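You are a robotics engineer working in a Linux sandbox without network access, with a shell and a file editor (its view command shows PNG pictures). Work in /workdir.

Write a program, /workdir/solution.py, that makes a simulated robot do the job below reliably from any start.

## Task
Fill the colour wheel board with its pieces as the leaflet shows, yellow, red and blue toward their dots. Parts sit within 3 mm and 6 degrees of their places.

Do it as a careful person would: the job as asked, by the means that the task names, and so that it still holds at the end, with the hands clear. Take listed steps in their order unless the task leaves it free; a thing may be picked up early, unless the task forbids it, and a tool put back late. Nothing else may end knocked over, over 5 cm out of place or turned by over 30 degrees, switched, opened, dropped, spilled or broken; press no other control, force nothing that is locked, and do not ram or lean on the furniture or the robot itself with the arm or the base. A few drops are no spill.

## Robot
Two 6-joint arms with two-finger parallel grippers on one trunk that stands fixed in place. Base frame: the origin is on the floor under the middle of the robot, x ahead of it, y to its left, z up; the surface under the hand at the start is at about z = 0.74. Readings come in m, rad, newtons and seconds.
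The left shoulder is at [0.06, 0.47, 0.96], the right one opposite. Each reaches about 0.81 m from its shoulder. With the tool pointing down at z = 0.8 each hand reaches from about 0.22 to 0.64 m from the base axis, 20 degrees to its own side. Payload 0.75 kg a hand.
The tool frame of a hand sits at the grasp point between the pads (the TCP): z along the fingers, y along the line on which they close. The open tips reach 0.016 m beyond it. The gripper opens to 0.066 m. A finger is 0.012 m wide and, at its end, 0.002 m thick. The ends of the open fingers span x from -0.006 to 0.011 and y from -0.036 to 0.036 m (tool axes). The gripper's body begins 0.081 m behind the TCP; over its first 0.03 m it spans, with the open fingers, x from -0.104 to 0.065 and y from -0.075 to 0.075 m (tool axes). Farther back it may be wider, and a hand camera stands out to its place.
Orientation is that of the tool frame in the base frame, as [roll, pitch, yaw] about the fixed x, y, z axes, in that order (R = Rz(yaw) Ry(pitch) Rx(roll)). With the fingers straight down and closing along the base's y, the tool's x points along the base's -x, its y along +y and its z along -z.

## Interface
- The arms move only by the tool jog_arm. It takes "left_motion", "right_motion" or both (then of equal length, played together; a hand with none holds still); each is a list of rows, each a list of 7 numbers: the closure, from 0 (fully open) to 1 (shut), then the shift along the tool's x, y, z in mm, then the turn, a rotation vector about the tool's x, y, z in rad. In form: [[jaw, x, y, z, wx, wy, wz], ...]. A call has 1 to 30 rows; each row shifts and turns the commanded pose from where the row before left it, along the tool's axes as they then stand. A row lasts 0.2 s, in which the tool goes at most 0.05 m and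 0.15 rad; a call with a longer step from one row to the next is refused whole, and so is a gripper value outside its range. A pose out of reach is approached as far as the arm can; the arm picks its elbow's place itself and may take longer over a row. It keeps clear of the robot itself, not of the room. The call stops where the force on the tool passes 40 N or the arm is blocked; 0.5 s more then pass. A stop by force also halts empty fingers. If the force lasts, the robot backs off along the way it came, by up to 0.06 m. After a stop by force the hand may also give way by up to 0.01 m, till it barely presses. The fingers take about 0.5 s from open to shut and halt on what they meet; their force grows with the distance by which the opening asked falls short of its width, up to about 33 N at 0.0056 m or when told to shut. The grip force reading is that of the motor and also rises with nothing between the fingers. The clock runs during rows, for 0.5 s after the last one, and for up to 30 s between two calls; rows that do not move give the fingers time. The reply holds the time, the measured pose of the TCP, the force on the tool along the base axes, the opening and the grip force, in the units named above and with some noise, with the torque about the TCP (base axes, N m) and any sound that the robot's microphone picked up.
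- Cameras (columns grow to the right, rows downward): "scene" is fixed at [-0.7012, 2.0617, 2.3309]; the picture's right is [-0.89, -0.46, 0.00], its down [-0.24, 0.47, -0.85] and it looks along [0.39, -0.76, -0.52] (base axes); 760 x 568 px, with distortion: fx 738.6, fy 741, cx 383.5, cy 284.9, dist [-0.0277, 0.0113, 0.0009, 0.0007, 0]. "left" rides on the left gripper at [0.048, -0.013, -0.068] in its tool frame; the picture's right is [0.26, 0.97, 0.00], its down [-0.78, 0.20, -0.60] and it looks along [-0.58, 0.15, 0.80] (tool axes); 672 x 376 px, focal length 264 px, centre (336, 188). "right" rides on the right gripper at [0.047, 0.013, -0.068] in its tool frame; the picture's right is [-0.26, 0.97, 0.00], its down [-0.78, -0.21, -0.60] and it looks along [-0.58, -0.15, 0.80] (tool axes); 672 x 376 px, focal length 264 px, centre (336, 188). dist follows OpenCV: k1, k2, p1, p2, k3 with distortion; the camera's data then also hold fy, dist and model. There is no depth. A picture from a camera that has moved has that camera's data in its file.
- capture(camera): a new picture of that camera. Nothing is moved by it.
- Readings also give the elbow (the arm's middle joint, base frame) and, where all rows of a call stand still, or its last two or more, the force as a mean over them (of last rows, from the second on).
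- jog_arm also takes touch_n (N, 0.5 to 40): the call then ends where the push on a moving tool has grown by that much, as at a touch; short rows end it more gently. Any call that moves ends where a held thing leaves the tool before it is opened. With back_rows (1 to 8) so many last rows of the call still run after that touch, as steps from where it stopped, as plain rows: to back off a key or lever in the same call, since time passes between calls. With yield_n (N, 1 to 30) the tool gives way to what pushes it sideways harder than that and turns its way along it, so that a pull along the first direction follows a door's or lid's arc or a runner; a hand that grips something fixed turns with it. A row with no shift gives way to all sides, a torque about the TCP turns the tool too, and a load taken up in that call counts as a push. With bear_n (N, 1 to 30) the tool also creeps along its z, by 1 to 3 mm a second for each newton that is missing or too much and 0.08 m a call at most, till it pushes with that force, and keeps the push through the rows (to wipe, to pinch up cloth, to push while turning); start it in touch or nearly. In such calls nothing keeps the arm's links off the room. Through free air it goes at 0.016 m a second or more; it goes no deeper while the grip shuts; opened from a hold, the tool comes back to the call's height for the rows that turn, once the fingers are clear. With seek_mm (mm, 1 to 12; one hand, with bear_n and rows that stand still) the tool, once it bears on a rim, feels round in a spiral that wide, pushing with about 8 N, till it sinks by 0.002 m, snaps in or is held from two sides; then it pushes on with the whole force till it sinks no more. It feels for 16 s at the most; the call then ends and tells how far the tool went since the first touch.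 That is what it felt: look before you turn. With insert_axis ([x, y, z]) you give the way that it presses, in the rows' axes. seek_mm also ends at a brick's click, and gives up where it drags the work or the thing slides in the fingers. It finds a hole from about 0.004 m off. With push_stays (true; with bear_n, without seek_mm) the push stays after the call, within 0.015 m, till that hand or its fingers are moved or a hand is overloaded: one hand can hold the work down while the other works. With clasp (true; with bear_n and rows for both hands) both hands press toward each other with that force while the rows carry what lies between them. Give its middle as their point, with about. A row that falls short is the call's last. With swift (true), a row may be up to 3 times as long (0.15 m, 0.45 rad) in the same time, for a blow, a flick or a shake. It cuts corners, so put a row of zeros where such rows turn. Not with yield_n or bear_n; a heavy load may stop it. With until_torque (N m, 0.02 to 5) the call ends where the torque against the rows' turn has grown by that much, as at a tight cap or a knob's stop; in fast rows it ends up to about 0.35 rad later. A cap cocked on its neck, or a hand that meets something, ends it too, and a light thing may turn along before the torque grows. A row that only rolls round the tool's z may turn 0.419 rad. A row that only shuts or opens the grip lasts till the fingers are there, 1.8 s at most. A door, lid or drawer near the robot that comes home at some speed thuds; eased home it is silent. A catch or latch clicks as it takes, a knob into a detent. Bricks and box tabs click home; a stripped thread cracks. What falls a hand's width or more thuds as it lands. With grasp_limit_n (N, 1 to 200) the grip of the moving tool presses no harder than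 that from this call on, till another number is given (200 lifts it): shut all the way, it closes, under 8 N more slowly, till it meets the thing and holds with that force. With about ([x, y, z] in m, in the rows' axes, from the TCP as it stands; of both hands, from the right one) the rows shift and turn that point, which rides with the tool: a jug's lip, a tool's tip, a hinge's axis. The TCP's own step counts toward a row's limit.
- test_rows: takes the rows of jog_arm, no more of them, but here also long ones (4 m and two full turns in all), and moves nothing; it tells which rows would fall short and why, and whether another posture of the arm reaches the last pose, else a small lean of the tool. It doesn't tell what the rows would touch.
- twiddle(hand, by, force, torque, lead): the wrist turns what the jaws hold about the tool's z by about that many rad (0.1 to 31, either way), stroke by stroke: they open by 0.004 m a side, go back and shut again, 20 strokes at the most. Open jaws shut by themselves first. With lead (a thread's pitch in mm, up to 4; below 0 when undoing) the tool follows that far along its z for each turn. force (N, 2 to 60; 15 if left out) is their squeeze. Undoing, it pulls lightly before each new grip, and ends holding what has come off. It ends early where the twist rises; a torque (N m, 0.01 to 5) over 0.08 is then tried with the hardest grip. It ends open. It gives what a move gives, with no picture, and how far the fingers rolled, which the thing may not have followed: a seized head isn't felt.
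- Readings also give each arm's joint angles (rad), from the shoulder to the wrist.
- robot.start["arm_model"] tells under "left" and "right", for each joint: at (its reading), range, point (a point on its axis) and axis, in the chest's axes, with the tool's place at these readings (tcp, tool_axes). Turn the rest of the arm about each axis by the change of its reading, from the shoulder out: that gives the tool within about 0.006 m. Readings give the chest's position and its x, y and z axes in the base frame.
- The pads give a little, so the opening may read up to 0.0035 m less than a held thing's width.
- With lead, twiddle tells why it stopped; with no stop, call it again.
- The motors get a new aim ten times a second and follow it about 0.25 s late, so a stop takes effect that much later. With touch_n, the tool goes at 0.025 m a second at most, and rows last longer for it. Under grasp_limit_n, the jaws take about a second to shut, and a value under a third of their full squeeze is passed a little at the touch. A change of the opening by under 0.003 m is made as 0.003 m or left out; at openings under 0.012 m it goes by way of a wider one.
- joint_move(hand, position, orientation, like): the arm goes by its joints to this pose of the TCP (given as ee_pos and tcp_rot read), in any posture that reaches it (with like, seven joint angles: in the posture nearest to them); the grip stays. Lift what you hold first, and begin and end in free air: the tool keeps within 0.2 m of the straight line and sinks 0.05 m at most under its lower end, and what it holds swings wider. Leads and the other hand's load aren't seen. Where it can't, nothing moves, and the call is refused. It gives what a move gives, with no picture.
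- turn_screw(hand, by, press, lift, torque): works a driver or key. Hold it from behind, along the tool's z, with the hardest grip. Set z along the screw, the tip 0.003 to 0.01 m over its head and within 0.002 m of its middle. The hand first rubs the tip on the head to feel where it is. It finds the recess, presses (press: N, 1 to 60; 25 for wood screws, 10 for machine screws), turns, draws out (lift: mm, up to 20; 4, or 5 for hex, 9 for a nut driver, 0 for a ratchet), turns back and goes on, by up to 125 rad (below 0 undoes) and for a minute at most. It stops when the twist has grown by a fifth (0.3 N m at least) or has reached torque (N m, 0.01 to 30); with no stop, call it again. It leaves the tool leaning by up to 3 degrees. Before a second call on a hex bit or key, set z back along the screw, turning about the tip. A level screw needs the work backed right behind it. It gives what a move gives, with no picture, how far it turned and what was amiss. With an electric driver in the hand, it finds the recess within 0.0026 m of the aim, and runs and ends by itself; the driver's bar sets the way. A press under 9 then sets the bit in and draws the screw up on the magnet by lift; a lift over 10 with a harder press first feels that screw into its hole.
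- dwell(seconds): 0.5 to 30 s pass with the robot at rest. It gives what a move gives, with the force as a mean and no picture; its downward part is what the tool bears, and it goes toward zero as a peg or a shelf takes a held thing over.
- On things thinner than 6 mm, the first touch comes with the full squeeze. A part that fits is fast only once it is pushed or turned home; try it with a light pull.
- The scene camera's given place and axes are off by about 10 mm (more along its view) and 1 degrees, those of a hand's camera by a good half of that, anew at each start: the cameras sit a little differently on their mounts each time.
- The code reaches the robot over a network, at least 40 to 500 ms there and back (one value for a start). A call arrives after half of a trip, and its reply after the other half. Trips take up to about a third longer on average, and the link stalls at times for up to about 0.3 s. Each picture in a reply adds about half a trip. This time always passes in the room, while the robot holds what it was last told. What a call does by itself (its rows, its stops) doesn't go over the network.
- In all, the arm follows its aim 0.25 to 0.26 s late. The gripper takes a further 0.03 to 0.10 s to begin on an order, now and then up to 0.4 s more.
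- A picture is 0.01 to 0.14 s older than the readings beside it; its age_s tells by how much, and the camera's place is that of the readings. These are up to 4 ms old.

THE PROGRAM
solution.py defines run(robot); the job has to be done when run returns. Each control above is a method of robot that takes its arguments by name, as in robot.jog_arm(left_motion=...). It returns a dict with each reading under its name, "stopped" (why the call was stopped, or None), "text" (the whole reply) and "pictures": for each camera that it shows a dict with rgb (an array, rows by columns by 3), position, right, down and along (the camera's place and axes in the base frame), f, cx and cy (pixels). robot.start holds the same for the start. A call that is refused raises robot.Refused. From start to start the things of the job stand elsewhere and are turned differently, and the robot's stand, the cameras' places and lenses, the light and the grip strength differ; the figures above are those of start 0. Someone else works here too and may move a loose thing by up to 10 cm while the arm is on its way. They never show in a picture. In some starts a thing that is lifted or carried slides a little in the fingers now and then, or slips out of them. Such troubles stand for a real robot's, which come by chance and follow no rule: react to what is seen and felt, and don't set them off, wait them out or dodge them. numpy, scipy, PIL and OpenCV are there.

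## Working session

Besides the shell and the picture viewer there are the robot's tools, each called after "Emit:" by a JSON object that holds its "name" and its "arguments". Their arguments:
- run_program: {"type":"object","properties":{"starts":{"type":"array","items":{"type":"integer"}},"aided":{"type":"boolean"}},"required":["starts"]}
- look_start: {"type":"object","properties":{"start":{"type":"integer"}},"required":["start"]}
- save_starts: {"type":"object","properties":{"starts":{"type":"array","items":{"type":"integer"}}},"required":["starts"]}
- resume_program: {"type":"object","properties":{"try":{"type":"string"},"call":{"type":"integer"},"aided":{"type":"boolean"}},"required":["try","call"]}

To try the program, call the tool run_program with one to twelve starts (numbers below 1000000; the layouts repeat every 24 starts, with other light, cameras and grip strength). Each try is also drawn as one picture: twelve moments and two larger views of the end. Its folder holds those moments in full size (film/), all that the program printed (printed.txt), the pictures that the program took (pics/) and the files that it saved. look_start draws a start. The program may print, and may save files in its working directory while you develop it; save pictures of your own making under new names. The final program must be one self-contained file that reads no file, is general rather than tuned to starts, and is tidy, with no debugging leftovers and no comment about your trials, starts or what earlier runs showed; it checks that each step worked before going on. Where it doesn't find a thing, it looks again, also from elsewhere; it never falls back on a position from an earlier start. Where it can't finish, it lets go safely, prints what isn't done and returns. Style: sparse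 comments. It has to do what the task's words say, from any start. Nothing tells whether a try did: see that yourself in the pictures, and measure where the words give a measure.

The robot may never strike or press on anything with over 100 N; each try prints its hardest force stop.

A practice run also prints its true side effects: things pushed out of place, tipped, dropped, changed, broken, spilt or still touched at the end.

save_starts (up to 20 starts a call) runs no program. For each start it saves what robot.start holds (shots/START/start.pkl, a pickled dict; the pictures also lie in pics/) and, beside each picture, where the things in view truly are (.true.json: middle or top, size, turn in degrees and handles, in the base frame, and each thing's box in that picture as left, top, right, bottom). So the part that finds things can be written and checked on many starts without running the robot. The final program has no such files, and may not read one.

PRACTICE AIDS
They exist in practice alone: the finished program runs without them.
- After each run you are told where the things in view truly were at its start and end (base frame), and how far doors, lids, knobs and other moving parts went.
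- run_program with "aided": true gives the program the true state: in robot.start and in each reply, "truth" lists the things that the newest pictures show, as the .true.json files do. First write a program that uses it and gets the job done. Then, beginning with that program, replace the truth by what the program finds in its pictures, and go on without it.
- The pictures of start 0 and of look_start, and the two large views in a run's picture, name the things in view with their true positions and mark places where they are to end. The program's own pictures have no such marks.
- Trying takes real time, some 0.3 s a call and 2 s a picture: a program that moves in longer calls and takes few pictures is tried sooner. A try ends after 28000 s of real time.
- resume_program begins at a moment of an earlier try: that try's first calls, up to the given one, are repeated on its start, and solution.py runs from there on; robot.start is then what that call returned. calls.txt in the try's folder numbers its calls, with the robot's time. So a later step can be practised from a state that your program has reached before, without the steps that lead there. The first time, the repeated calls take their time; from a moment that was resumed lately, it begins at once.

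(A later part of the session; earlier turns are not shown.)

```bash
cd /workdir && ls && wc -l src/* dev/*.py && cat src/a_geom.py src/c_arm.py
```

```text
__pycache__
build.sh
dev
mont.py
pics
runs
shots
solution.py
src
start0
v
   122 src/a_geom.py
   412 src/b_vision.py
   169 src/c_arm.py
   174 src/d_scene.py
   107 src/e_plan.py
   228 src/f_job.py
  1084 dev/_all.py
    18 dev/b1.py
    33 dev/c1.py
    16 dev/f0.py
    52 dev/f1.py
    21 dev/fake.py
    24 dev/g1.py
    19 dev/g2.py
    20 dev/g3.py
    15 dev/geo0.py
    77 dev/geo1.py
    11 dev/k1.py
    15 dev/k2.py
     9 dev/k3.py
    13 dev/k4.py
    29 dev/kin.py
    35 dev/lib.py
    10 dev/m1.py
     7 dev/p0.py
    19 dev/p1.py
    93 dev/p2.py
    35 dev/t1.py
    19 dev/t10.py
    15 dev/t11.py
    11 dev/t12.py
    32 dev/t2.py
    23 dev/t3.py
     6 dev/t4.py
     6 dev/t5.py
    17 dev/t6.py
    13 dev/t7.py
    16 dev/t8.py
    32 dev/t9.py
   100 dev/vis0.py
    27 dev/x_land.py
     6 dev/x_main.py
    16 dev/x_step.py
     4 dev/x_survey.py
    39 dev/z_log.py
  3249 total
"""Fill the colour wheel board with its 18 pieces, in the leaflet's order."""
import itertools

import cv2
import numpy as np
from numpy.linalg import norm
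from scipy.optimize import linear_sum_assignment
from scipy.spatial.transform import Rotation

MM = 1e-3
DEG = np.pi / 180
UP = np.array([0., 0., 1.])

# The board's frame lies in its top face, x toward the yellow dot.
TABLE_Z = 0.74
BOARD_H = 21.5 * MM
POCKET = 6 * MM
RIM_R, RING_OUT, RING_IN, WALL, HEXAGON_R, DOT_R = np.array([126.3, 110.2, 78.5, 1.6, 72.1, 119]) * MM

# A piece's frame lies in its top face, z along the knob, x away from the board's middle.
THICK, KNOB_R, KNOB_H = 9 * MM, 6 * MM, 16 * MM
PIECE_Z, BOARD_Z = TABLE_Z + THICK, TABLE_Z + BOARD_H
OUTLINE = {
    'segment': np.array([(15.38, 9.5), (12.39, 26.55), (-17.58, 18.61), (-15.78, 6.29),
                         (-15.78, -6.29), (-17.58, -18.61), (12.39, -26.55), (15.38, -9.5)]) * MM,
    'kite': np.array([(43, 0), (-9.5, 30.3), (-27, 0), (-9.5, -30.3)]) * MM,
    'triangle': np.array([(23.2, 0), (-11.7, 60.5), (-11.7, -60.5)]) * MM}
SEAT_R = {'segment': 94 * MM, 'kite': 27.6 * MM, 'triangle': 48.3 * MM}

# Clockwise from the yellow dot, 30 degrees apart, with the hue of each paint.
HUE = {'yellow': 55, 'amber': 40, 'orange': 23.5, 'vermilion': 9, 'red': -3, 'magenta': -36,
       'violet': -86, 'indigo': -117, 'blue': -140, 'turquoise': -174, 'green': 129, 'lime': 75}
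ORDER = ([(c, 'triangle') for c in ('green', 'violet', 'orange')]
         + [(c, 'kite') for c in ('blue', 'red', 'yellow')]
         + [(c, 'segment') for c in ('blue', 'red', 'yellow', 'green', 'violet', 'orange',
                                     'lime', 'turquoise', 'indigo', 'magenta', 'vermilion', 'amber')])


def turn(v):
    return Rotation.from_rotvec(np.asarray(v, float)).as_matrix()


def about(axis, angle):
    i, j = (axis + 1) % 3, (axis + 2) % 3
    out = np.zeros(np.shape(angle) + (3, 3))
    out[..., axis, axis] = 1
    out[..., i, i] = out[..., j, j] = np.cos(angle)
    out[..., j, i], out[..., i, j] = np.sin(angle), -np.sin(angle)
    return out


def frame(rot=np.eye(3), pos=(0, 0, 0)):
    rot, pos = np.asarray(rot), np.asarray(pos)
    out = np.zeros(np.broadcast_shapes(rot.shape[:-2], pos.shape[:-1]) + (4, 4))
    out[..., :3, :3], out[..., :3, 3], out[..., 3, 3] = rot, pos, 1
    return out


def shift(x, y, z):
    return frame(pos=(x, y, z))


def flat(pos, yaw):
    return frame(about(2, yaw), pos)


def inv(t):
    rot = np.swapaxes(t[..., :3, :3], -1, -2)
    return frame(rot, -(rot @ t[..., :3, 3:])[..., 0])


def apply(t, points):
    return points @ np.swapaxes(t[..., :3, :3], -1, -2) + t[..., None, :3, 3]


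def twist(x):
    return frame(turn(x[..., 3:]), x[..., :3])


def untwist(t):
    return np.concatenate([t[..., :3, 3], Rotation.from_matrix(t[..., :3, :3]).as_rotvec()], -1)


def yaw_of(t):
    return np.arctan2(t[..., 1, 0] - t[..., 0, 1], t[..., 0, 0] + t[..., 1, 1])


def lean_of(t):
    return np.arccos(np.clip(t[..., 2, 2], -1, 1))


def apart(a, b):
    return norm((a - b)[..., :2, 3], axis=-1)


def wrap(angle):
    return (angle + np.pi) % (2 * np.pi) - np.pi


def lift(xy, z=0.):
    xy = np.asarray(xy, float)
    return np.concatenate([xy, np.full(xy.shape[:-1] + (1,), z)], -1)


def circle(angles):
    return np.stack([np.cos(angles), np.sin(angles)], -1)


def grid(*axes):
    return np.stack(np.meshgrid(*axes, indexing='ij'), -1).reshape(-1, len(axes))


def span(half, step):
    n = int(round(half / step))
    return np.arange(-n, n + 1) * step


def seat(name):
    """Pose of a piece in its pocket, in the board's frame."""
    colour, kind = name
    angle = -30 * DEG * list(HUE).index(colour)
    return flat(lift(SEAT_R[kind] * circle(angle), THICK - POCKET), angle)


# ---------------------------------------------------------------- arms

UPPER_ARM, FOREARM, HAND = np.array([.06, 0, .3]), .3, .2
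HAND_DOWN = np.diag([-1., 1, -1])
JOINT_RANGE = np.array([(-2.5, -1.3, .42, -2.6, .3, -2.92), (2.5, 1.14, 2.9, 2.6, 2.08, 2.92)])
OPENING = 66 * MM
# Friction leaves each joint short of its aim by STICK; SPRING is its stiffness in N m per rad.
STICK = np.array([3, 18, 8, 4, 7, 3.5]) * 1e-3
SPRING = np.array([43, 265, 227, 10, 37, 10])
# How far an arm may differ from its model: joint zeros, sag, turn and shift of the camera, place of the shoulder.
DOUBT = np.array([.03] * 6 + [1e-4, .03, .03, .05, .05, 1e-4] + [.0004] * 3 + [.008] * 3 + [.002] * 3 + [.002] * 3)
SUBSETS = np.array(list(itertools.product((0, 1), repeat=6)))


def chain(q):
    """Tool pose from the shoulder, and the tool's speed and spin for each joint."""
    q = np.moveaxis(q, -1, 0)
    rots = list(itertools.accumulate((about(axis, a) for axis, a in zip((2, 1, 1, 2, 1, 2), q)), np.matmul))
    hand = HAND * rots[5][..., 2]
    fore = hand + FOREARM * rots[2][..., 2]
    whole = fore + rots[1] @ UPPER_ARM
    axes = np.stack([rot[..., axis] for rot, axis in zip(rots, (2, 1, 1, 2, 1, 2))], -2)
    return frame(rots[5], whole), np.cross(axes, np.stack([whole, whole, fore, hand, hand, hand], -2)), axes


def unchain(t):
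    x, y, z = np.moveaxis(t[..., :3, 3] - HAND * t[..., :3, 2], -1, 0)
    upper, skew = norm(UPPER_ARM), np.arctan2(UPPER_ARM[0], UPPER_ARM[2])
    bend = np.arccos(np.clip((x * x + y * y + z * z - upper ** 2 - FOREARM ** 2) / (2 * upper * FOREARM), -1, 1))
    waist = np.arctan2(y, x)
    rise = np.arctan2(np.hypot(x, y), z) - np.arctan2(FOREARM * np.sin(bend), upper + FOREARM * np.cos(bend))
    m = about(1, -rise - bend) @ about(2, -waist) @ t[..., :3, :3]
    return np.stack([waist, rise - skew, bend + skew, np.arctan2(m[..., 1, 2], m[..., 0, 2]),
                     np.arccos(np.clip(m[..., 2, 2], -1, 1)), np.arctan2(m[..., 2, 1], -m[..., 2, 0])], -1)


def rows_needed(poses, stride, swing):
    steps = untwist(inv(poses[:-1]) @ poses[1:])
    return np.maximum(norm(steps[:, :3], axis=1) / stride, norm(steps[:, 3:], axis=1) / swing)


class Setback(Exception):
    """A step did not work; the job looks again and goes on from what it sees."""


class Arm:
    """One arm: q is what its motors read, aim what they are told, tool(q) where the hand truly is."""

    def __init__(self, robot, hand):
        self.robot, self.hand = robot, hand
        model, chest = robot.start['arm_model'][hand], np.array(robot.start['chest position'])
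        self.shoulder = chest + model['point'][1]
        self.seat, self.white = nominal_mount(hand), np.ones(3, np.float32)
        self.assume(np.zeros(len(DOUBT)))
        self.note(robot.start)
        self.aim = unchain(frame(np.transpose(model['tool_axes']), chest + model['tcp'] - self.shoulder))
        self.droop, self.heading, self.opening = np.array([0, -.012, 0, 0, -.003, 0]), np.zeros(6), OPENING

    def assume(self, errors):
        self.errors, self.offset, self.flex = errors, errors[:6], errors[6:12]
        self.mount = frame(pos=FINGERTIP) @ twist(errors[12:18]) @ frame(pos=-FINGERTIP) @ self.seat
        self.base = frame(pos=self.shoulder) @ twist(errors[18:])

    def note(self, reply):
        rot = Rotation.from_euler('xyz', reply[self.hand + '_tcp_rot']).as_matrix()
        self.q = unchain(frame(rot, reply[self.hand + '_ee_pos'] - self.shoulder))
        self.width = reply[self.hand + '_grip_width']

    def tool(self, q=None):
        q = self.q if q is None else q
        return self.base @ chain(q + self.offset + self.flex * chain(q)[1][..., 2])[0]

    def joints(self, tool):
        q = unchain(inv(self.base) @ tool) - self.offset
        return q - self.flex * chain(q - self.flex * chain(q)[1][..., 2])[1][..., 2]

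    def look(self):
        return View(self.robot.capture(camera=self.hand)['pictures'][self.hand], self)

    def play(self, aims, opening=None, **options):
        """Send these aims, one to a row, or to several where one would be too long."""
        self.opening = self.opening if opening is None else opening
        aims = np.vstack([self.aim, aims])
        aims[:, 2] = np.maximum(aims[:, 2], .27)
        aims[:, 5] = np.clip(aims[:, 5], -3.03, 3.03)
        aims[0] = self.aim
        while (parts := np.int32(rows_needed(chain(aims)[0], .049, .147)) + 1).max() > 1:
            aims = np.vstack([aims[0]] + [np.linspace(a, b, n + 1)[1:] for a, b, n in zip(aims, aims[1:], parts)])
        poses = chain(aims)[0]
        rows = untwist(inv(poses[:-1]) @ poses[1:]) * (1e3, 1e3, 1e3, 1, 1, 1)
        rows = np.c_[np.full(len(rows), 1 - self.opening / OPENING), rows]
        for chunk in np.array_split(rows, (len(rows) + 29) // 30):
            reply = self.robot.jog_arm(**{self.hand + '_motion': chunk.tolist()}, **options)
            self.note(reply)
            if reply['stopped']:
                self.aim, self.heading = self.q.copy(), np.zeros(6)
                raise Setback(f'the {self.hand} arm was stopped: {reply["stopped"]}')
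        self.aim = aims[-1]

    def slack(self):
        """Difference between aim and reading at which friction holds each joint evenly."""
        return self.aim - self.q - self.heading * STICK

    def lead(self, path, slack):
        """Aims that lead the joints along this path of readings."""
        at, aims = self.q, []
        for goal in path:
            moved = ((goal - at) * self.heading > 1e-9) | (abs(goal - at) > .002)
            self.heading, at = np.where(moved, np.sign(goal - at), self.heading), np.where(moved, goal, at)
            aims.append(at + slack + self.heading * STICK)
        return aims

    def follow(self, legs, opening=None):
        """Go along legs of (tool poses, longest row in m), slowing down at the end."""
        path, at = [], self.q
        for poses, stride in legs:
            leg = np.vstack([at, self.joints(poses)])
            length = np.r_[0, np.cumsum(rows_needed(chain(leg)[0], stride, min(.135, 8 * stride)) + 1e-6)]
            marks = np.linspace(0, length[-1], int(length[-1]) + 2)[1:]
            path += list(np.transpose([np.interp(marks, length, joint) for joint in leg.T]))
            at = path[-1]
        if len(path) > 1:
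            path[-1:] = [path[-1] + share * (path[-2] - path[-1]) for share in (.3, .08, 0)]
        self.play(self.lead(path + [at], self.droop), opening)
        self.droop += .15 * np.clip(self.slack() - self.droop, -.01, .01)

    def line(self, goal, start=None):
        start = self.tool() if start is None else start
        return start @ twist(np.linspace(0, 1, 9)[1:, None] * untwist(inv(start) @ goal))

    def miss(self, goal):
        """How far the fingertips are from the goal, along and about the base's axes."""
        tool = self.tool()
        return np.r_[(apply(goal, FINGERTIP[None]) - apply(tool, FINGERTIP[None]))[0], untwist(goal @ inv(tool))[3:]]

    def slope(self):
        _, speed, spin = chain(self.q + self.offset)
        return np.c_[speed + np.cross(spin, self.tool()[:3, :3] @ FINGERTIP), spin].T

    def creep(self, miss, tolerance, force=np.zeros(3), rows=2):
        """A short move by those joints that do it most surely, ending with this extra force on the fingertips."""
        slope, miss = self.slope() / tolerance[:, None], miss / tolerance
        slopes = slope * SUBSETS[:, None]
        steps = np.linalg.solve(slopes.mT @ slopes + np.eye(6) / .05 ** 2, slopes.mT @ miss[:, None])[..., 0]
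        scatter = SUBSETS * (.001 + .15 * STICK * abs(np.sign(steps) - self.heading))
        cost = ((steps @ slope.T - miss) ** 2).sum(1) + (scatter ** 2 @ slope.T ** 2).sum(1)
        step = steps[cost.argmin()]
        heading = np.where(step != 0, np.sign(step), self.heading)
        start = self.aim + .85 * (heading - self.heading) * STICK
        end = start + step + force @ self.slope()[:3] / SPRING
        self.heading = heading
        self.play(np.vstack([np.linspace(start, end, rows + 1)[1:], end]))

    def settle(self, goal, tolerance, tries=6):
        for _ in range(tries):
            miss = self.miss(goal)
            if (abs(miss) < tolerance).all():
                return
            self.creep(miss, tolerance)

    def relax(self):
        """Take back whatever the aim pushes with."""
        self.heading = np.zeros(6)
        self.play([(self.aim + self.q + self.droop) / 2, self.q + self.droop])

    def grip(self, opening, **options):
        self.play([self.aim], opening, **options)
```

```bash
cd /workdir && cat src/b_vision.py
```

```text
# ---------------------------------------------------------------- pictures

FINGERTIP = np.array([2.3, 0, 16.5]) * MM
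FINGER_PARTS = [np.array(part) * MM for part in (
    [(x, y, 16.5) for x in (-2.7, 7.3) for y in (0, 1.8)] + [(x, y, -38) for x in (-21.5, 18.5) for y in (5, 25.5)],
    [(x, y, z) for x, z in ((18, -35), (26, -41), (29, -48), (29, -60), (-30, -60), (-22, -35)) for y in (4, 27)])]
KNOB_HULL = np.vstack([lift(KNOB_R * circle(np.arange(12) * 30 * DEG), z) for z in (0, KNOB_H)])
BOARD_HULL = np.vstack([lift(RIM_R * circle(np.arange(36) * 10 * DEG), z) for z in (0, -BOARD_H)])


def nominal_mount(hand):
    s = 1 if hand == 'right' else -1
    axes = [[-.256 * s, -.7755, -.577], [.9667, -.2055 * s, -.1527 * s], [0, -.5969, .8023]]
    return frame(Rotation.from_matrix(axes).as_matrix(), (.0475, .013 * s, -.068))


def body_hull(kind):
    return np.vstack([lift(OUTLINE[kind], z) for z in (0, -THICK)])


def chroma_of(rgb):
    r, g, b = np.moveaxis(rgb, -1, 0)
    return (r - .5 * (g + b) + .866j * (g - b)) / (np.maximum(np.maximum(r, g), b) + 12)


def likeness(chroma, paint):
    """1 where a colour is that paint in any light, 0 where it is not."""
    along = chroma / paint
    return np.clip(along.real, 0, 1) * np.exp(-(along.imag / (.4 * np.maximum(along.real, .2))) ** 2)


class View:
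    """A hand camera's picture, white-balanced, with the arm's readings beside it."""

    def __init__(self, picture, arm):
        self.arm, self.q, self.width = arm, arm.q.copy(), arm.width
        self.f, self.centre = picture['f'], np.array([picture['cx'], picture['cy']]) - .5
        raw = cv2.GaussianBlur(np.asarray(picture['rgb'], np.float32), (0, 0), .6)
        self.size = np.array(raw.shape[1::-1])
        self.burnt = (raw.max(2) > 250).astype(np.float32)
        self.im = raw / self.white_of(raw)
        self.lum = np.log(self.im[..., :2].mean(2) + 60)
        self.warm = (self.im[..., 0] - self.im[..., 2]) / (self.im.mean(2) + 40)

    def white_of(self, raw):
        pixels = raw[::4, ::4].reshape(-1, 3)
        pixels = pixels[(pixels.min(1) > 100) & (pixels.max(1) < 250) & (abs(chroma_of(pixels / self.arm.white)) < .13)]
        if len(pixels) > 600:
            pixels = pixels[pixels.sum(1) >= np.median(pixels.sum(1))]
            self.arm.white = np.median(pixels / pixels.mean(1)[:, None], 0)
        return self.arm.white

    @property
    def pose(self):
        return self.arm.tool(self.q) @ self.arm.mount

    def pixels(self, points):
        return points[..., :2] / np.maximum(points[..., 2:], 4 * MM) * self.f + self.centre

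    def project(self, pose, points):
        return self.pixels(apply(pose, points))

    def sample(self, image, uv):
        flat_uv = np.asarray(uv, np.float32).reshape(-1, 2)
        padded = np.zeros((len(flat_uv) // 1024 + 1, 1024, 2), np.float32)
        padded.reshape(-1, 2)[:len(flat_uv)] = flat_uv
        out = cv2.remap(image, padded, None, cv2.INTER_LINEAR, borderMode=cv2.BORDER_CONSTANT)
        return out.reshape((-1,) + image.shape[2:])[:len(flat_uv)].reshape(np.shape(uv)[:-1] + image.shape[2:])

    def cover(self, mask, pose, hull, grow=2):
        points = apply(pose, hull)
        if points[:, 2].max() > 10 * MM:
            corners = cv2.convexHull(np.int32(np.clip(self.pixels(points), -8000, 8000) * 4))
            cv2.fillConvexPoly(mask, corners, 0, cv2.LINE_8, 2)
            cv2.polylines(mask, [corners], True, 0, 2 * grow, cv2.LINE_8, 2)

    def cover_piece(self, mask, pose, kind, grow=2):
        self.cover(mask, pose, body_hull(kind), grow)
        self.cover(mask, pose, KNOB_HULL, grow)

    def free(self):
        """Mask of what the gripper does not hide."""
        mask = np.zeros(self.im.shape[:2], np.float32)
        mask[2:-2, 2:-2] = 1
        for side, part in itertools.product((-1, 1), FINGER_PARTS):
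            self.cover(mask, inv(self.arm.mount), (part + (0, self.width / 2, 0)) * (1, side, 1), 3)
        dark = cv2.morphologyEx(np.uint8(self.im.max(2) < 80), cv2.MORPH_OPEN, np.ones((15, 15)))
        dark[:self.size[1] * 2 // 3] = 0
        mask[cv2.dilate(dark, np.ones((9, 9))) > 0] = 0
        return mask


class Edges:
    """Points on an object's edges, with their directions, outward sides and how they show in a picture."""

    def __init__(self, points, along, outward, contrast, mask, weight=1.):
        self.points, self.along, self.outward = (np.asarray(a, float).reshape(-1, 3) for a in (points, along, outward))
        self.contrast, self.mask, self.weight = contrast, mask, weight

    def moved(self, pose):
        rot = pose[:3, :3].T
        return Edges(apply(pose, self.points), self.along @ rot, self.outward @ rot, self.contrast, self.mask, self.weight)

    def shown(self, view, pose):
        points, rot = apply(pose, self.points), pose[:3, :3].T
        uv = view.pixels(points)
        normal = (view.pixels(points + 1e-4 * self.along @ rot) - uv)[:, ::-1] * (1, -1)
        normal /= norm(normal, axis=1)[:, None] + 1e-12
        normal *= np.sign(((view.pixels(points + 1e-4 * self.outward @ rot) - uv) * normal).sum(1))[:, None]
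        seen = (points[:, 2] > 15 * MM) & (view.sample(self.mask, uv) > .9)
        return self.points[seen], uv[seen], normal[seen]

    def match(self, view, pose, reach):
        points, uv, normal = self.shown(view, pose)
        steps = span(reach + 2, .5)
        line = uv[:, None] + steps[:, None] * normal[:, None]
        contrast = self.contrast(line)[:, 1:-1]
        contrast = np.minimum(contrast, 2 + .3 * contrast)
        steps = steps[2:-2]
        best = np.clip((contrast * (1 - .5 * (steps / (reach + 1)) ** 2)).argmax(1), 1, len(steps) - 2)
        left, mid, right = (contrast[np.arange(len(best)), best + k] for k in (-1, 0, 1))
        offset = steps[best] + .5 * np.clip(.5 * (left - right) / np.minimum(left - 2 * mid + right, -1e-6), -1, 1)
        return points, uv + offset[:, None] * normal, normal, np.clip(mid - .2, 0, 1), np.full(len(uv), self.weight)


def fall_of(view, image, unit):
    def contrast(line):
        values = view.sample(image, line)
        return (values[:, :-2] - values[:, 2:]) / unit
    return contrast


def paint_edge(view, paint, inner):
    def contrast(line):
        rgb = view.sample(view.im, line)
        change = norm(rgb[:, :-2] - rgb[:, 2:], axis=2) / (4 + .03 * (rgb[:, :-2] + rgb[:, 2:]).max(2))
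        like = np.pad(likeness(chroma_of(rgb), paint), ((0, 0), (3, 3)), 'edge')
        before, after = like[:, :-8], like[:, 8:]
        agree = np.minimum(before, after) / .5 if inner else (before - after) / .35
        return change * (.15 + .85 * np.clip(agree, 0, 1))
    return contrast


class Fit:
    """An object's pose in the camera's frame, found by drawing its edges onto those in the picture."""

    def __init__(self, view, start, model, sigma, reaches, prior=None):
        self.view, self.pose = view, start
        prior = start if prior is None else prior
        firmness = np.diag(1 / np.square(sigma)) if np.ndim(sigma) == 1 else sigma
        for reach in reaches:
            parts = [edges.match(view, self.pose, reach) for edges in model(self.pose)]
            points, found, normal, strength, weight = (np.concatenate(a) for a in zip(*parts))
            for _ in range(4):
                at = apply(self.pose, points)
                miss = ((view.pixels(at) - found) * normal).sum(1)
                slope = np.c_[normal, -(normal * at[:, :2]).sum(1) / at[:, 2]] * view.f / at[:, 2:] @ self.pose[:3, :3]
                slope = np.c_[slope, np.cross(points, slope)]
                trust = weight * strength / (1 + (2.5 * miss / reach) ** 2) ** 2
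                self.information = slope.T @ (slope * trust[:, None])
                pull = slope.T @ (trust * miss) + firmness @ untwist(inv(prior) @ self.pose)
                self.pose = self.pose @ twist(-np.linalg.solve(self.information + firmness, pull))
        self.count = len(points)
        self.support = (strength * np.exp(-miss ** 2)).sum()
        self.score = self.support / max(self.count, 1)

    @property
    def world(self):
        return self.view.pose @ self.pose


def fit_fingers(views):
    """Where the camera really sits on the hand, from the open fingers, which stay put in its pictures."""
    view, mount = views[0], views[0].arm.mount
    bright = np.sort([v.im.max(2) for v in views], 0)[-1 - len(views) // 4]
    lines = [((7.3, 1.8, 16.5), (14.7, 17.3, -19.5), (1, 1, .5), 20), ((7.3, 0, 16.5), (-2.7, 0, 16.5), (0, 0, 1), 8),
             ((-2.7, 0, 16.5), (-15.1, 3.4, -19.5), (-1, -1, 0), 20)]
    rows = np.vstack([np.array([(a + t * np.subtract(b, a) + (0, view.width / MM / 2, 0), np.subtract(b, a), out)
                                for t in np.linspace(.08, .92, n)]) * (1, side, 1)
                      for side in (-1, 1) for a, b, out, n in lines])
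    edges = Edges(rows[:, 0] * MM - FINGERTIP, rows[:, 1] / 10, rows[:, 2], fall_of(view, -bright, 15),
                  np.ones_like(bright))
    start = inv(mount) @ frame(pos=FINGERTIP)
    points, _, normal = edges.shown(view, start)
    dark = cv2.GaussianBlur(np.clip((150 - bright) / 60, 0, 1), (0, 0), 1)
    moves = np.float32(grid(*[span(21 * MM, 1.5 * MM)] * 3))
    uv = view.pixels(np.float32(apply(start, points)) + moves[:, None])
    score = (view.sample(dark, uv - 4 * normal) - view.sample(dark, uv + 4 * normal)).mean(1)
    start = frame(pos=moves[score.argmax()]) @ start
    return Fit(view, start, lambda pose: [edges], [.01] * 3 + [.1 * DEG] * 3, (5, 3, 2, 2))


# ---------------------------------------------------------------- pieces

def piece_model(view, kind, paint, mask, tops_only=False):
    corners = OUTLINE[kind]
    points, along = [], []
    for a, b in zip(corners, np.roll(corners, -1, 0)):
        length = norm(b - a)
        for t in np.linspace(0, 1, int(length / (2 * MM)) + 2)[1:-1]:
            points.append(a + t * (b - a))
            along.append((b - a) / length)
    points, along = lift(points), lift(along)
    outward = np.cross(along, UP)

    def model(pose):
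        eye = inv(pose)[:3, 3]
        clear = mask.copy()
        view.cover(clear, pose, KNOB_HULL)
        side = ((eye - points) * outward).sum(1) / ((eye - points) ** 2).sum(1) * THICK * view.f
        edges = [Edges(points[pick] - depth * UP, along[pick], outward[pick], paint_edge(view, paint, inner), clear)
                 for pick, depth, inner in ((side < 0, 0, False), (side > 3, 0, True), (side >= 0, THICK, False))]
        return edges[:2] if tops_only else edges
    return model


def top_points(kind):
    points = grid(span(60 * MM, 2 * MM), span(60 * MM, 2 * MM))
    corners = np.float32(OUTLINE[kind] / MM)
    depth = np.array([cv2.pointPolygonTest(corners, tuple(p), True) for p in points / MM])
    return lift(points[(depth > 2) & (norm(points, axis=1) > KNOB_R + 2 * MM)])


TOP_POINTS = {kind: top_points(kind) for kind in OUTLINE}


def paint_of(view, pose, kind, mask):
    """Colour of a piece's top face, the share of that face that is of this colour, and its brightness."""
    clear = mask.copy()
    view.cover(clear, pose, KNOB_HULL, 1)
    uv = view.project(pose, TOP_POINTS[kind])
    uv = uv[view.sample(clear, uv) > .9]
    if len(uv) < 10:
        return 1e-3 + 0j, 0., 0.
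    rgb = view.sample(view.im, uv)
    chroma = chroma_of(rgb)
    sound = view.sample(view.burnt, uv) < .3
    good = chroma[sound] if sound.mean() > .2 else chroma
    paint = np.median(good.real) + 1j * np.median(good.imag) + 1e-6
    return paint, np.mean(likeness(chroma, paint) > .4), np.median(rgb.max(1))


class Sighting:
    """A piece in one picture. score tells how well its outline fits, weight how far it is to be trusted."""

    def __init__(self, kind, fit, mask, shape=1.):
        self.kind, self.fit, view = kind, fit, fit.view
        self.paint, evenness, brightness = paint_of(view, fit.pose, kind, mask)
        self.hue = np.angle(self.paint) / DEG
        # Warm paints look redder in the shade.
        self.hue += .04 * (200 - brightness) * np.exp(-((self.hue - 30) / 30) ** 2)
        self.shown = view.sample(mask, view.project(fit.pose, TOP_POINTS[kind])).mean()
        self.score = fit.score * evenness * shape
        uv = view.project(fit.pose, lift(grid(*[span(2 * MM, 2 * MM)] * 2), KNOB_H))
        knob = chroma_of(view.sample(view.im, uv)).mean()
        wooden = abs(knob - .2 * np.exp(35j * DEG)) < .22 and view.sample(mask, uv).mean() > .5
        knobbed = np.clip((abs(knob - self.paint) - .06) / .1, 0, 1) if wooden else .15
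        painted = .15 if abs(self.hue - 37) < 13 and abs(self.paint) < .38 else 1
        eye = inv(fit.pose)[:3, 3]
        self.weight = self.score ** 2 * self.shown * knobbed * painted * min(1, 1.3 * eye[2] / norm(eye))


def match_outline(like, eye):
    """Best kind, shift and turn of a piece in a map of likeness seen from above, 2 mm to a cell."""
    half = 38
    slant = -eye[:2] / eye[2] / (2 * MM)
    knob = np.int32(np.r_[np.zeros(2), slant * KNOB_H][[1, 0, 3, 2]] * 8 + half * 8 + .5).reshape(2, 2)
    best = []
    for kind, corners in OUTLINE.items():
        tries = []
        for yaw in np.arange(36) * 10 * DEG:
            top = corners @ about(2, yaw)[:2, :2].T / (2 * MM) + half
            body = np.zeros((2 * half + 1,) * 2, np.float32)
            for depth in (0, THICK / 2, THICK):
                cv2.fillPoly(body, [np.int32((top - slant * depth)[:, ::-1] * 8 + .5)], 1, cv2.LINE_8, 3)
            core = cv2.erode(body, np.ones((2, 2)))
            template = core - .8 * (cv2.dilate(body, cv2.getStructuringElement(cv2.MORPH_ELLIPSE, (7, 7))) - body)
            cv2.line(template, tuple(knob[0].tolist()), tuple(knob[1].tolist()), 0, 6, cv2.LINE_8, 3)
            score = cv2.matchTemplate(like, template, cv2.TM_CCORR) / np.abs(template).sum()
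            cell = np.unravel_index(score.argmax(), score.shape)
            tries.append((score[cell], kind, (np.array(cell) + half - len(like) // 2) * 2 * MM, yaw))
        tries.sort(key=lambda t: -t[0])
        best += tries[:1] + [next(t for t in tries if abs(wrap(t[3] - tries[0][3])) > 50 * DEG)]
    return sorted(best, key=lambda t: -t[0])


def find_pieces(view, mask, height, middle, half):
    """Pieces that lie flat with their top at this height, within half (x, y) of middle."""
    camera = view.pose
    xs, ys = (m + span(h + .11, 2 * MM) for m, h in zip(middle, half))
    cells = lift(grid(xs, ys), height).reshape(len(xs), len(ys), 3)
    points = apply(inv(camera), cells)
    uv = view.pixels(points)
    known = view.sample(mask, uv) * (points[..., 2] > .02) * (norm(points, axis=2) < 2.6 * (camera[2, 3] - height))
    chroma = chroma_of(view.sample(view.im, uv)) * known
    smooth = cv2.blur(chroma.real, (3, 3)) + 1j * cv2.blur(chroma.imag, (3, 3))
    seeds = np.zeros(smooth.shape)
    seeds[55:-55, 55:-55] = cv2.erode(abs(smooth), np.ones((3, 3)))[55:-55, 55:-55]
    found = []
    for _ in range(60):
        i, j = np.unravel_index(seeds.argmax(), seeds.shape)
        if seeds[i, j] < .17:
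            break
        window = np.s_[i - 55:i + 56, j - 55:j + 56]
        soft = likeness(chroma[window], smooth[i, j] * .7)
        labels = cv2.connectedComponents(np.uint8(soft > .5))[1]
        blob = np.uint8((labels == labels[55, 55]) & (soft > .5))
        blob[55, 55] = 1
        near = np.hypot(*np.mgrid[-55:56, -55:56]) < 25
        seeds[window][(cv2.dilate(blob, np.ones((5, 5))) > 0) & (near | (blob.sum() > 2500))] = 0
        if not 70 < blob.sum() < 2500:
            continue
        like = np.float32((2 * np.clip(2 * soft - .5, 0, 1) - 1) * known[window])
        tries = match_outline(like, camera[:3, 3] - cells[i, j])
        options = []
        for score, kind, offset, yaw in tries[:3]:
            if score > max(.35, tries[0][0] - .1):
                start = inv(camera) @ flat(cells[i, j] + lift(offset), yaw)
                paint = paint_of(view, start, kind, mask)[0]
                scale = np.clip(2.5 * MM * view.f / norm(start[:3, 3]), 2, 6)
                fit = Fit(view, start, piece_model(view, kind, paint, mask), [.005] * 3 + [DEG, DEG, 10 * DEG],
                          (1.5 * scale, scale, 2, 1.5))
                options.append(Sighting(kind, fit, mask, min(score / .7, 1)))
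        if options:
            found.append(max(options, key=lambda s: s.score))
    kept = []
    for sighting in sorted(found, key=lambda s: -s.score):
        if (sighting.score > .3 and sighting.shown > .4 and abs(sighting.paint) > .15
                and all(apart(sighting.fit.world, k.fit.world) > .025 for k in kept)):
            kept.append(sighting)
    return kept


def fit_held(view, kind, guess):
    """The piece in the fingers; guess is its pose in the tool's frame."""
    mask, start = view.free(), inv(view.arm.mount) @ guess
    across = guess[1, :3]
    along = np.cross(across, UP)
    axes = np.array([across, along, np.cross(along, across)])
    motion = np.block([[axes, np.cross(8 * MM * UP, axes)], [np.zeros((3, 3)), axes]])
    motion /= np.array([.15 * MM, MM, .7 * MM, .7 * DEG, .25 * DEG, 2 * DEG])[:, None]
    model = piece_model(view, kind, paint_of(view, start, kind, mask)[0], mask)
    return Sighting(kind, Fit(view, start, model, motion.T @ motion, (12, 9, 6, 4, 3, 2.5, 2.5)), mask)


# ---------------------------------------------------------------- board

def pocket_edges():
    rows = []
    for k in range(12):
        middle = -30 * DEG * k
        for u in circle(middle + np.linspace(-12, 12, 13) * DEG):
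            rows += [(*RING_OUT * u, *-u, k), (*RING_IN * u, *u, k)]
        for side in (-1, 1):
            u = circle(middle + side * 15 * DEG)
            inward = side * np.array([u[1], -u[0]])
            rows += [(*r * u + WALL * inward, *inward, k) for r in np.linspace(.082, .106, 8)]
    for u in circle((30 + 60 * np.arange(6)) * DEG):
        rows += [(*HEXAGON_R * .866 * u + t * np.array([-u[1], u[0]]), *-u, 12) for t in np.linspace(-.032, .032, 20)]
    rows = np.array(rows)
    return lift(rows[:, :2]), lift(rows[:, 2:4]), rows[:, 4]


POCKET_EDGES = pocket_edges()


def board_model(view, pose, mask, placed):
    """Edges of the board near this pose: its rim, its empty pockets and the tops of the placed pieces."""
    wood, tops = mask.copy(), mask.copy()
    for name in placed:
        view.cover_piece(wood, pose @ placed[name].pose, name[1], 3)
        view.cover(tops, pose @ placed[name].pose, KNOB_HULL, 3)
    points, inward, _ = POCKET_EDGES
    out = lift(circle(np.arange(1, 360, 2) * DEG))
    out = out[out @ inv(pose)[:3, 3] < RIM_R]
    parts = [Edges(points, np.cross(UP, inward), inward, fall_of(view, view.lum, .05), wood),
             Edges(out * RIM_R, np.cross(UP, out), out, fall_of(view, view.warm, .05), wood)]
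    for name, piece in placed.items():
        at = pose @ piece.pose
        if view.sample(tops, view.project(at, TOP_POINTS[name[1]])).mean() > .2:
            paint = paint_of(view, at, name[1], tops)[0]
            for edges in piece_model(view, name[1], paint, tops, True)(at):
                edges.weight = .3
                parts.append(edges.moved(piece.pose))
    return lambda _: parts


def search_board(view, guess, mask, reach=(.02, .02, .012)):
    """Fit of the empty board, whose place in the camera's frame is known only roughly."""
    model = board_model(view, guess, mask, {})
    points, _, normal = model(guess)[0].shown(view, guess)
    if len(points) < 80:
        return None
    points, normal = points[::2], normal[::2]
    slope = -(cv2.Sobel(view.lum, -1, 1, 0) + 1j * cv2.Sobel(view.lum, -1, 0, 1)) / 8
    moves = grid(*[span(r, d * MM) for r, d in zip(reach, (2, 2, 3))])
    uv = view.pixels(np.float32(apply(guess, points)) + np.float32(moves @ guess[:3, :3].T)[:, None])
    sector = np.round(np.arctan2(normal[:, 1], normal[:, 0]) * 8 / np.pi) % 16
    score = np.zeros(len(moves))
    for k in np.unique(sector):
        facing = np.clip((slope * np.exp(-1j * k * np.pi / 8)).real / (abs(slope) + 1e-6), 0, 1)
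        facing = np.float32(facing ** 4 * np.clip(abs(slope) / .05, 0, 1))
        facing = cv2.GaussianBlur(cv2.dilate(facing, np.ones((5, 5))), (0, 0), 1.5)
        score += view.sample((facing - facing[mask > .5].mean()) * mask, uv[:, sector == k]).sum(1)
    fits = []
    for _ in range(4):
        move = moves[score.argmax()]
        score[norm(moves - move, axis=1) < 7 * MM] = -np.inf
        fits.append(Fit(view, guess @ frame(pos=move), model, [.02] * 3 + [3 * DEG] * 3, (6, 4, 3, 2, 2)))
    return max(fits, key=lambda f: f.support)
```

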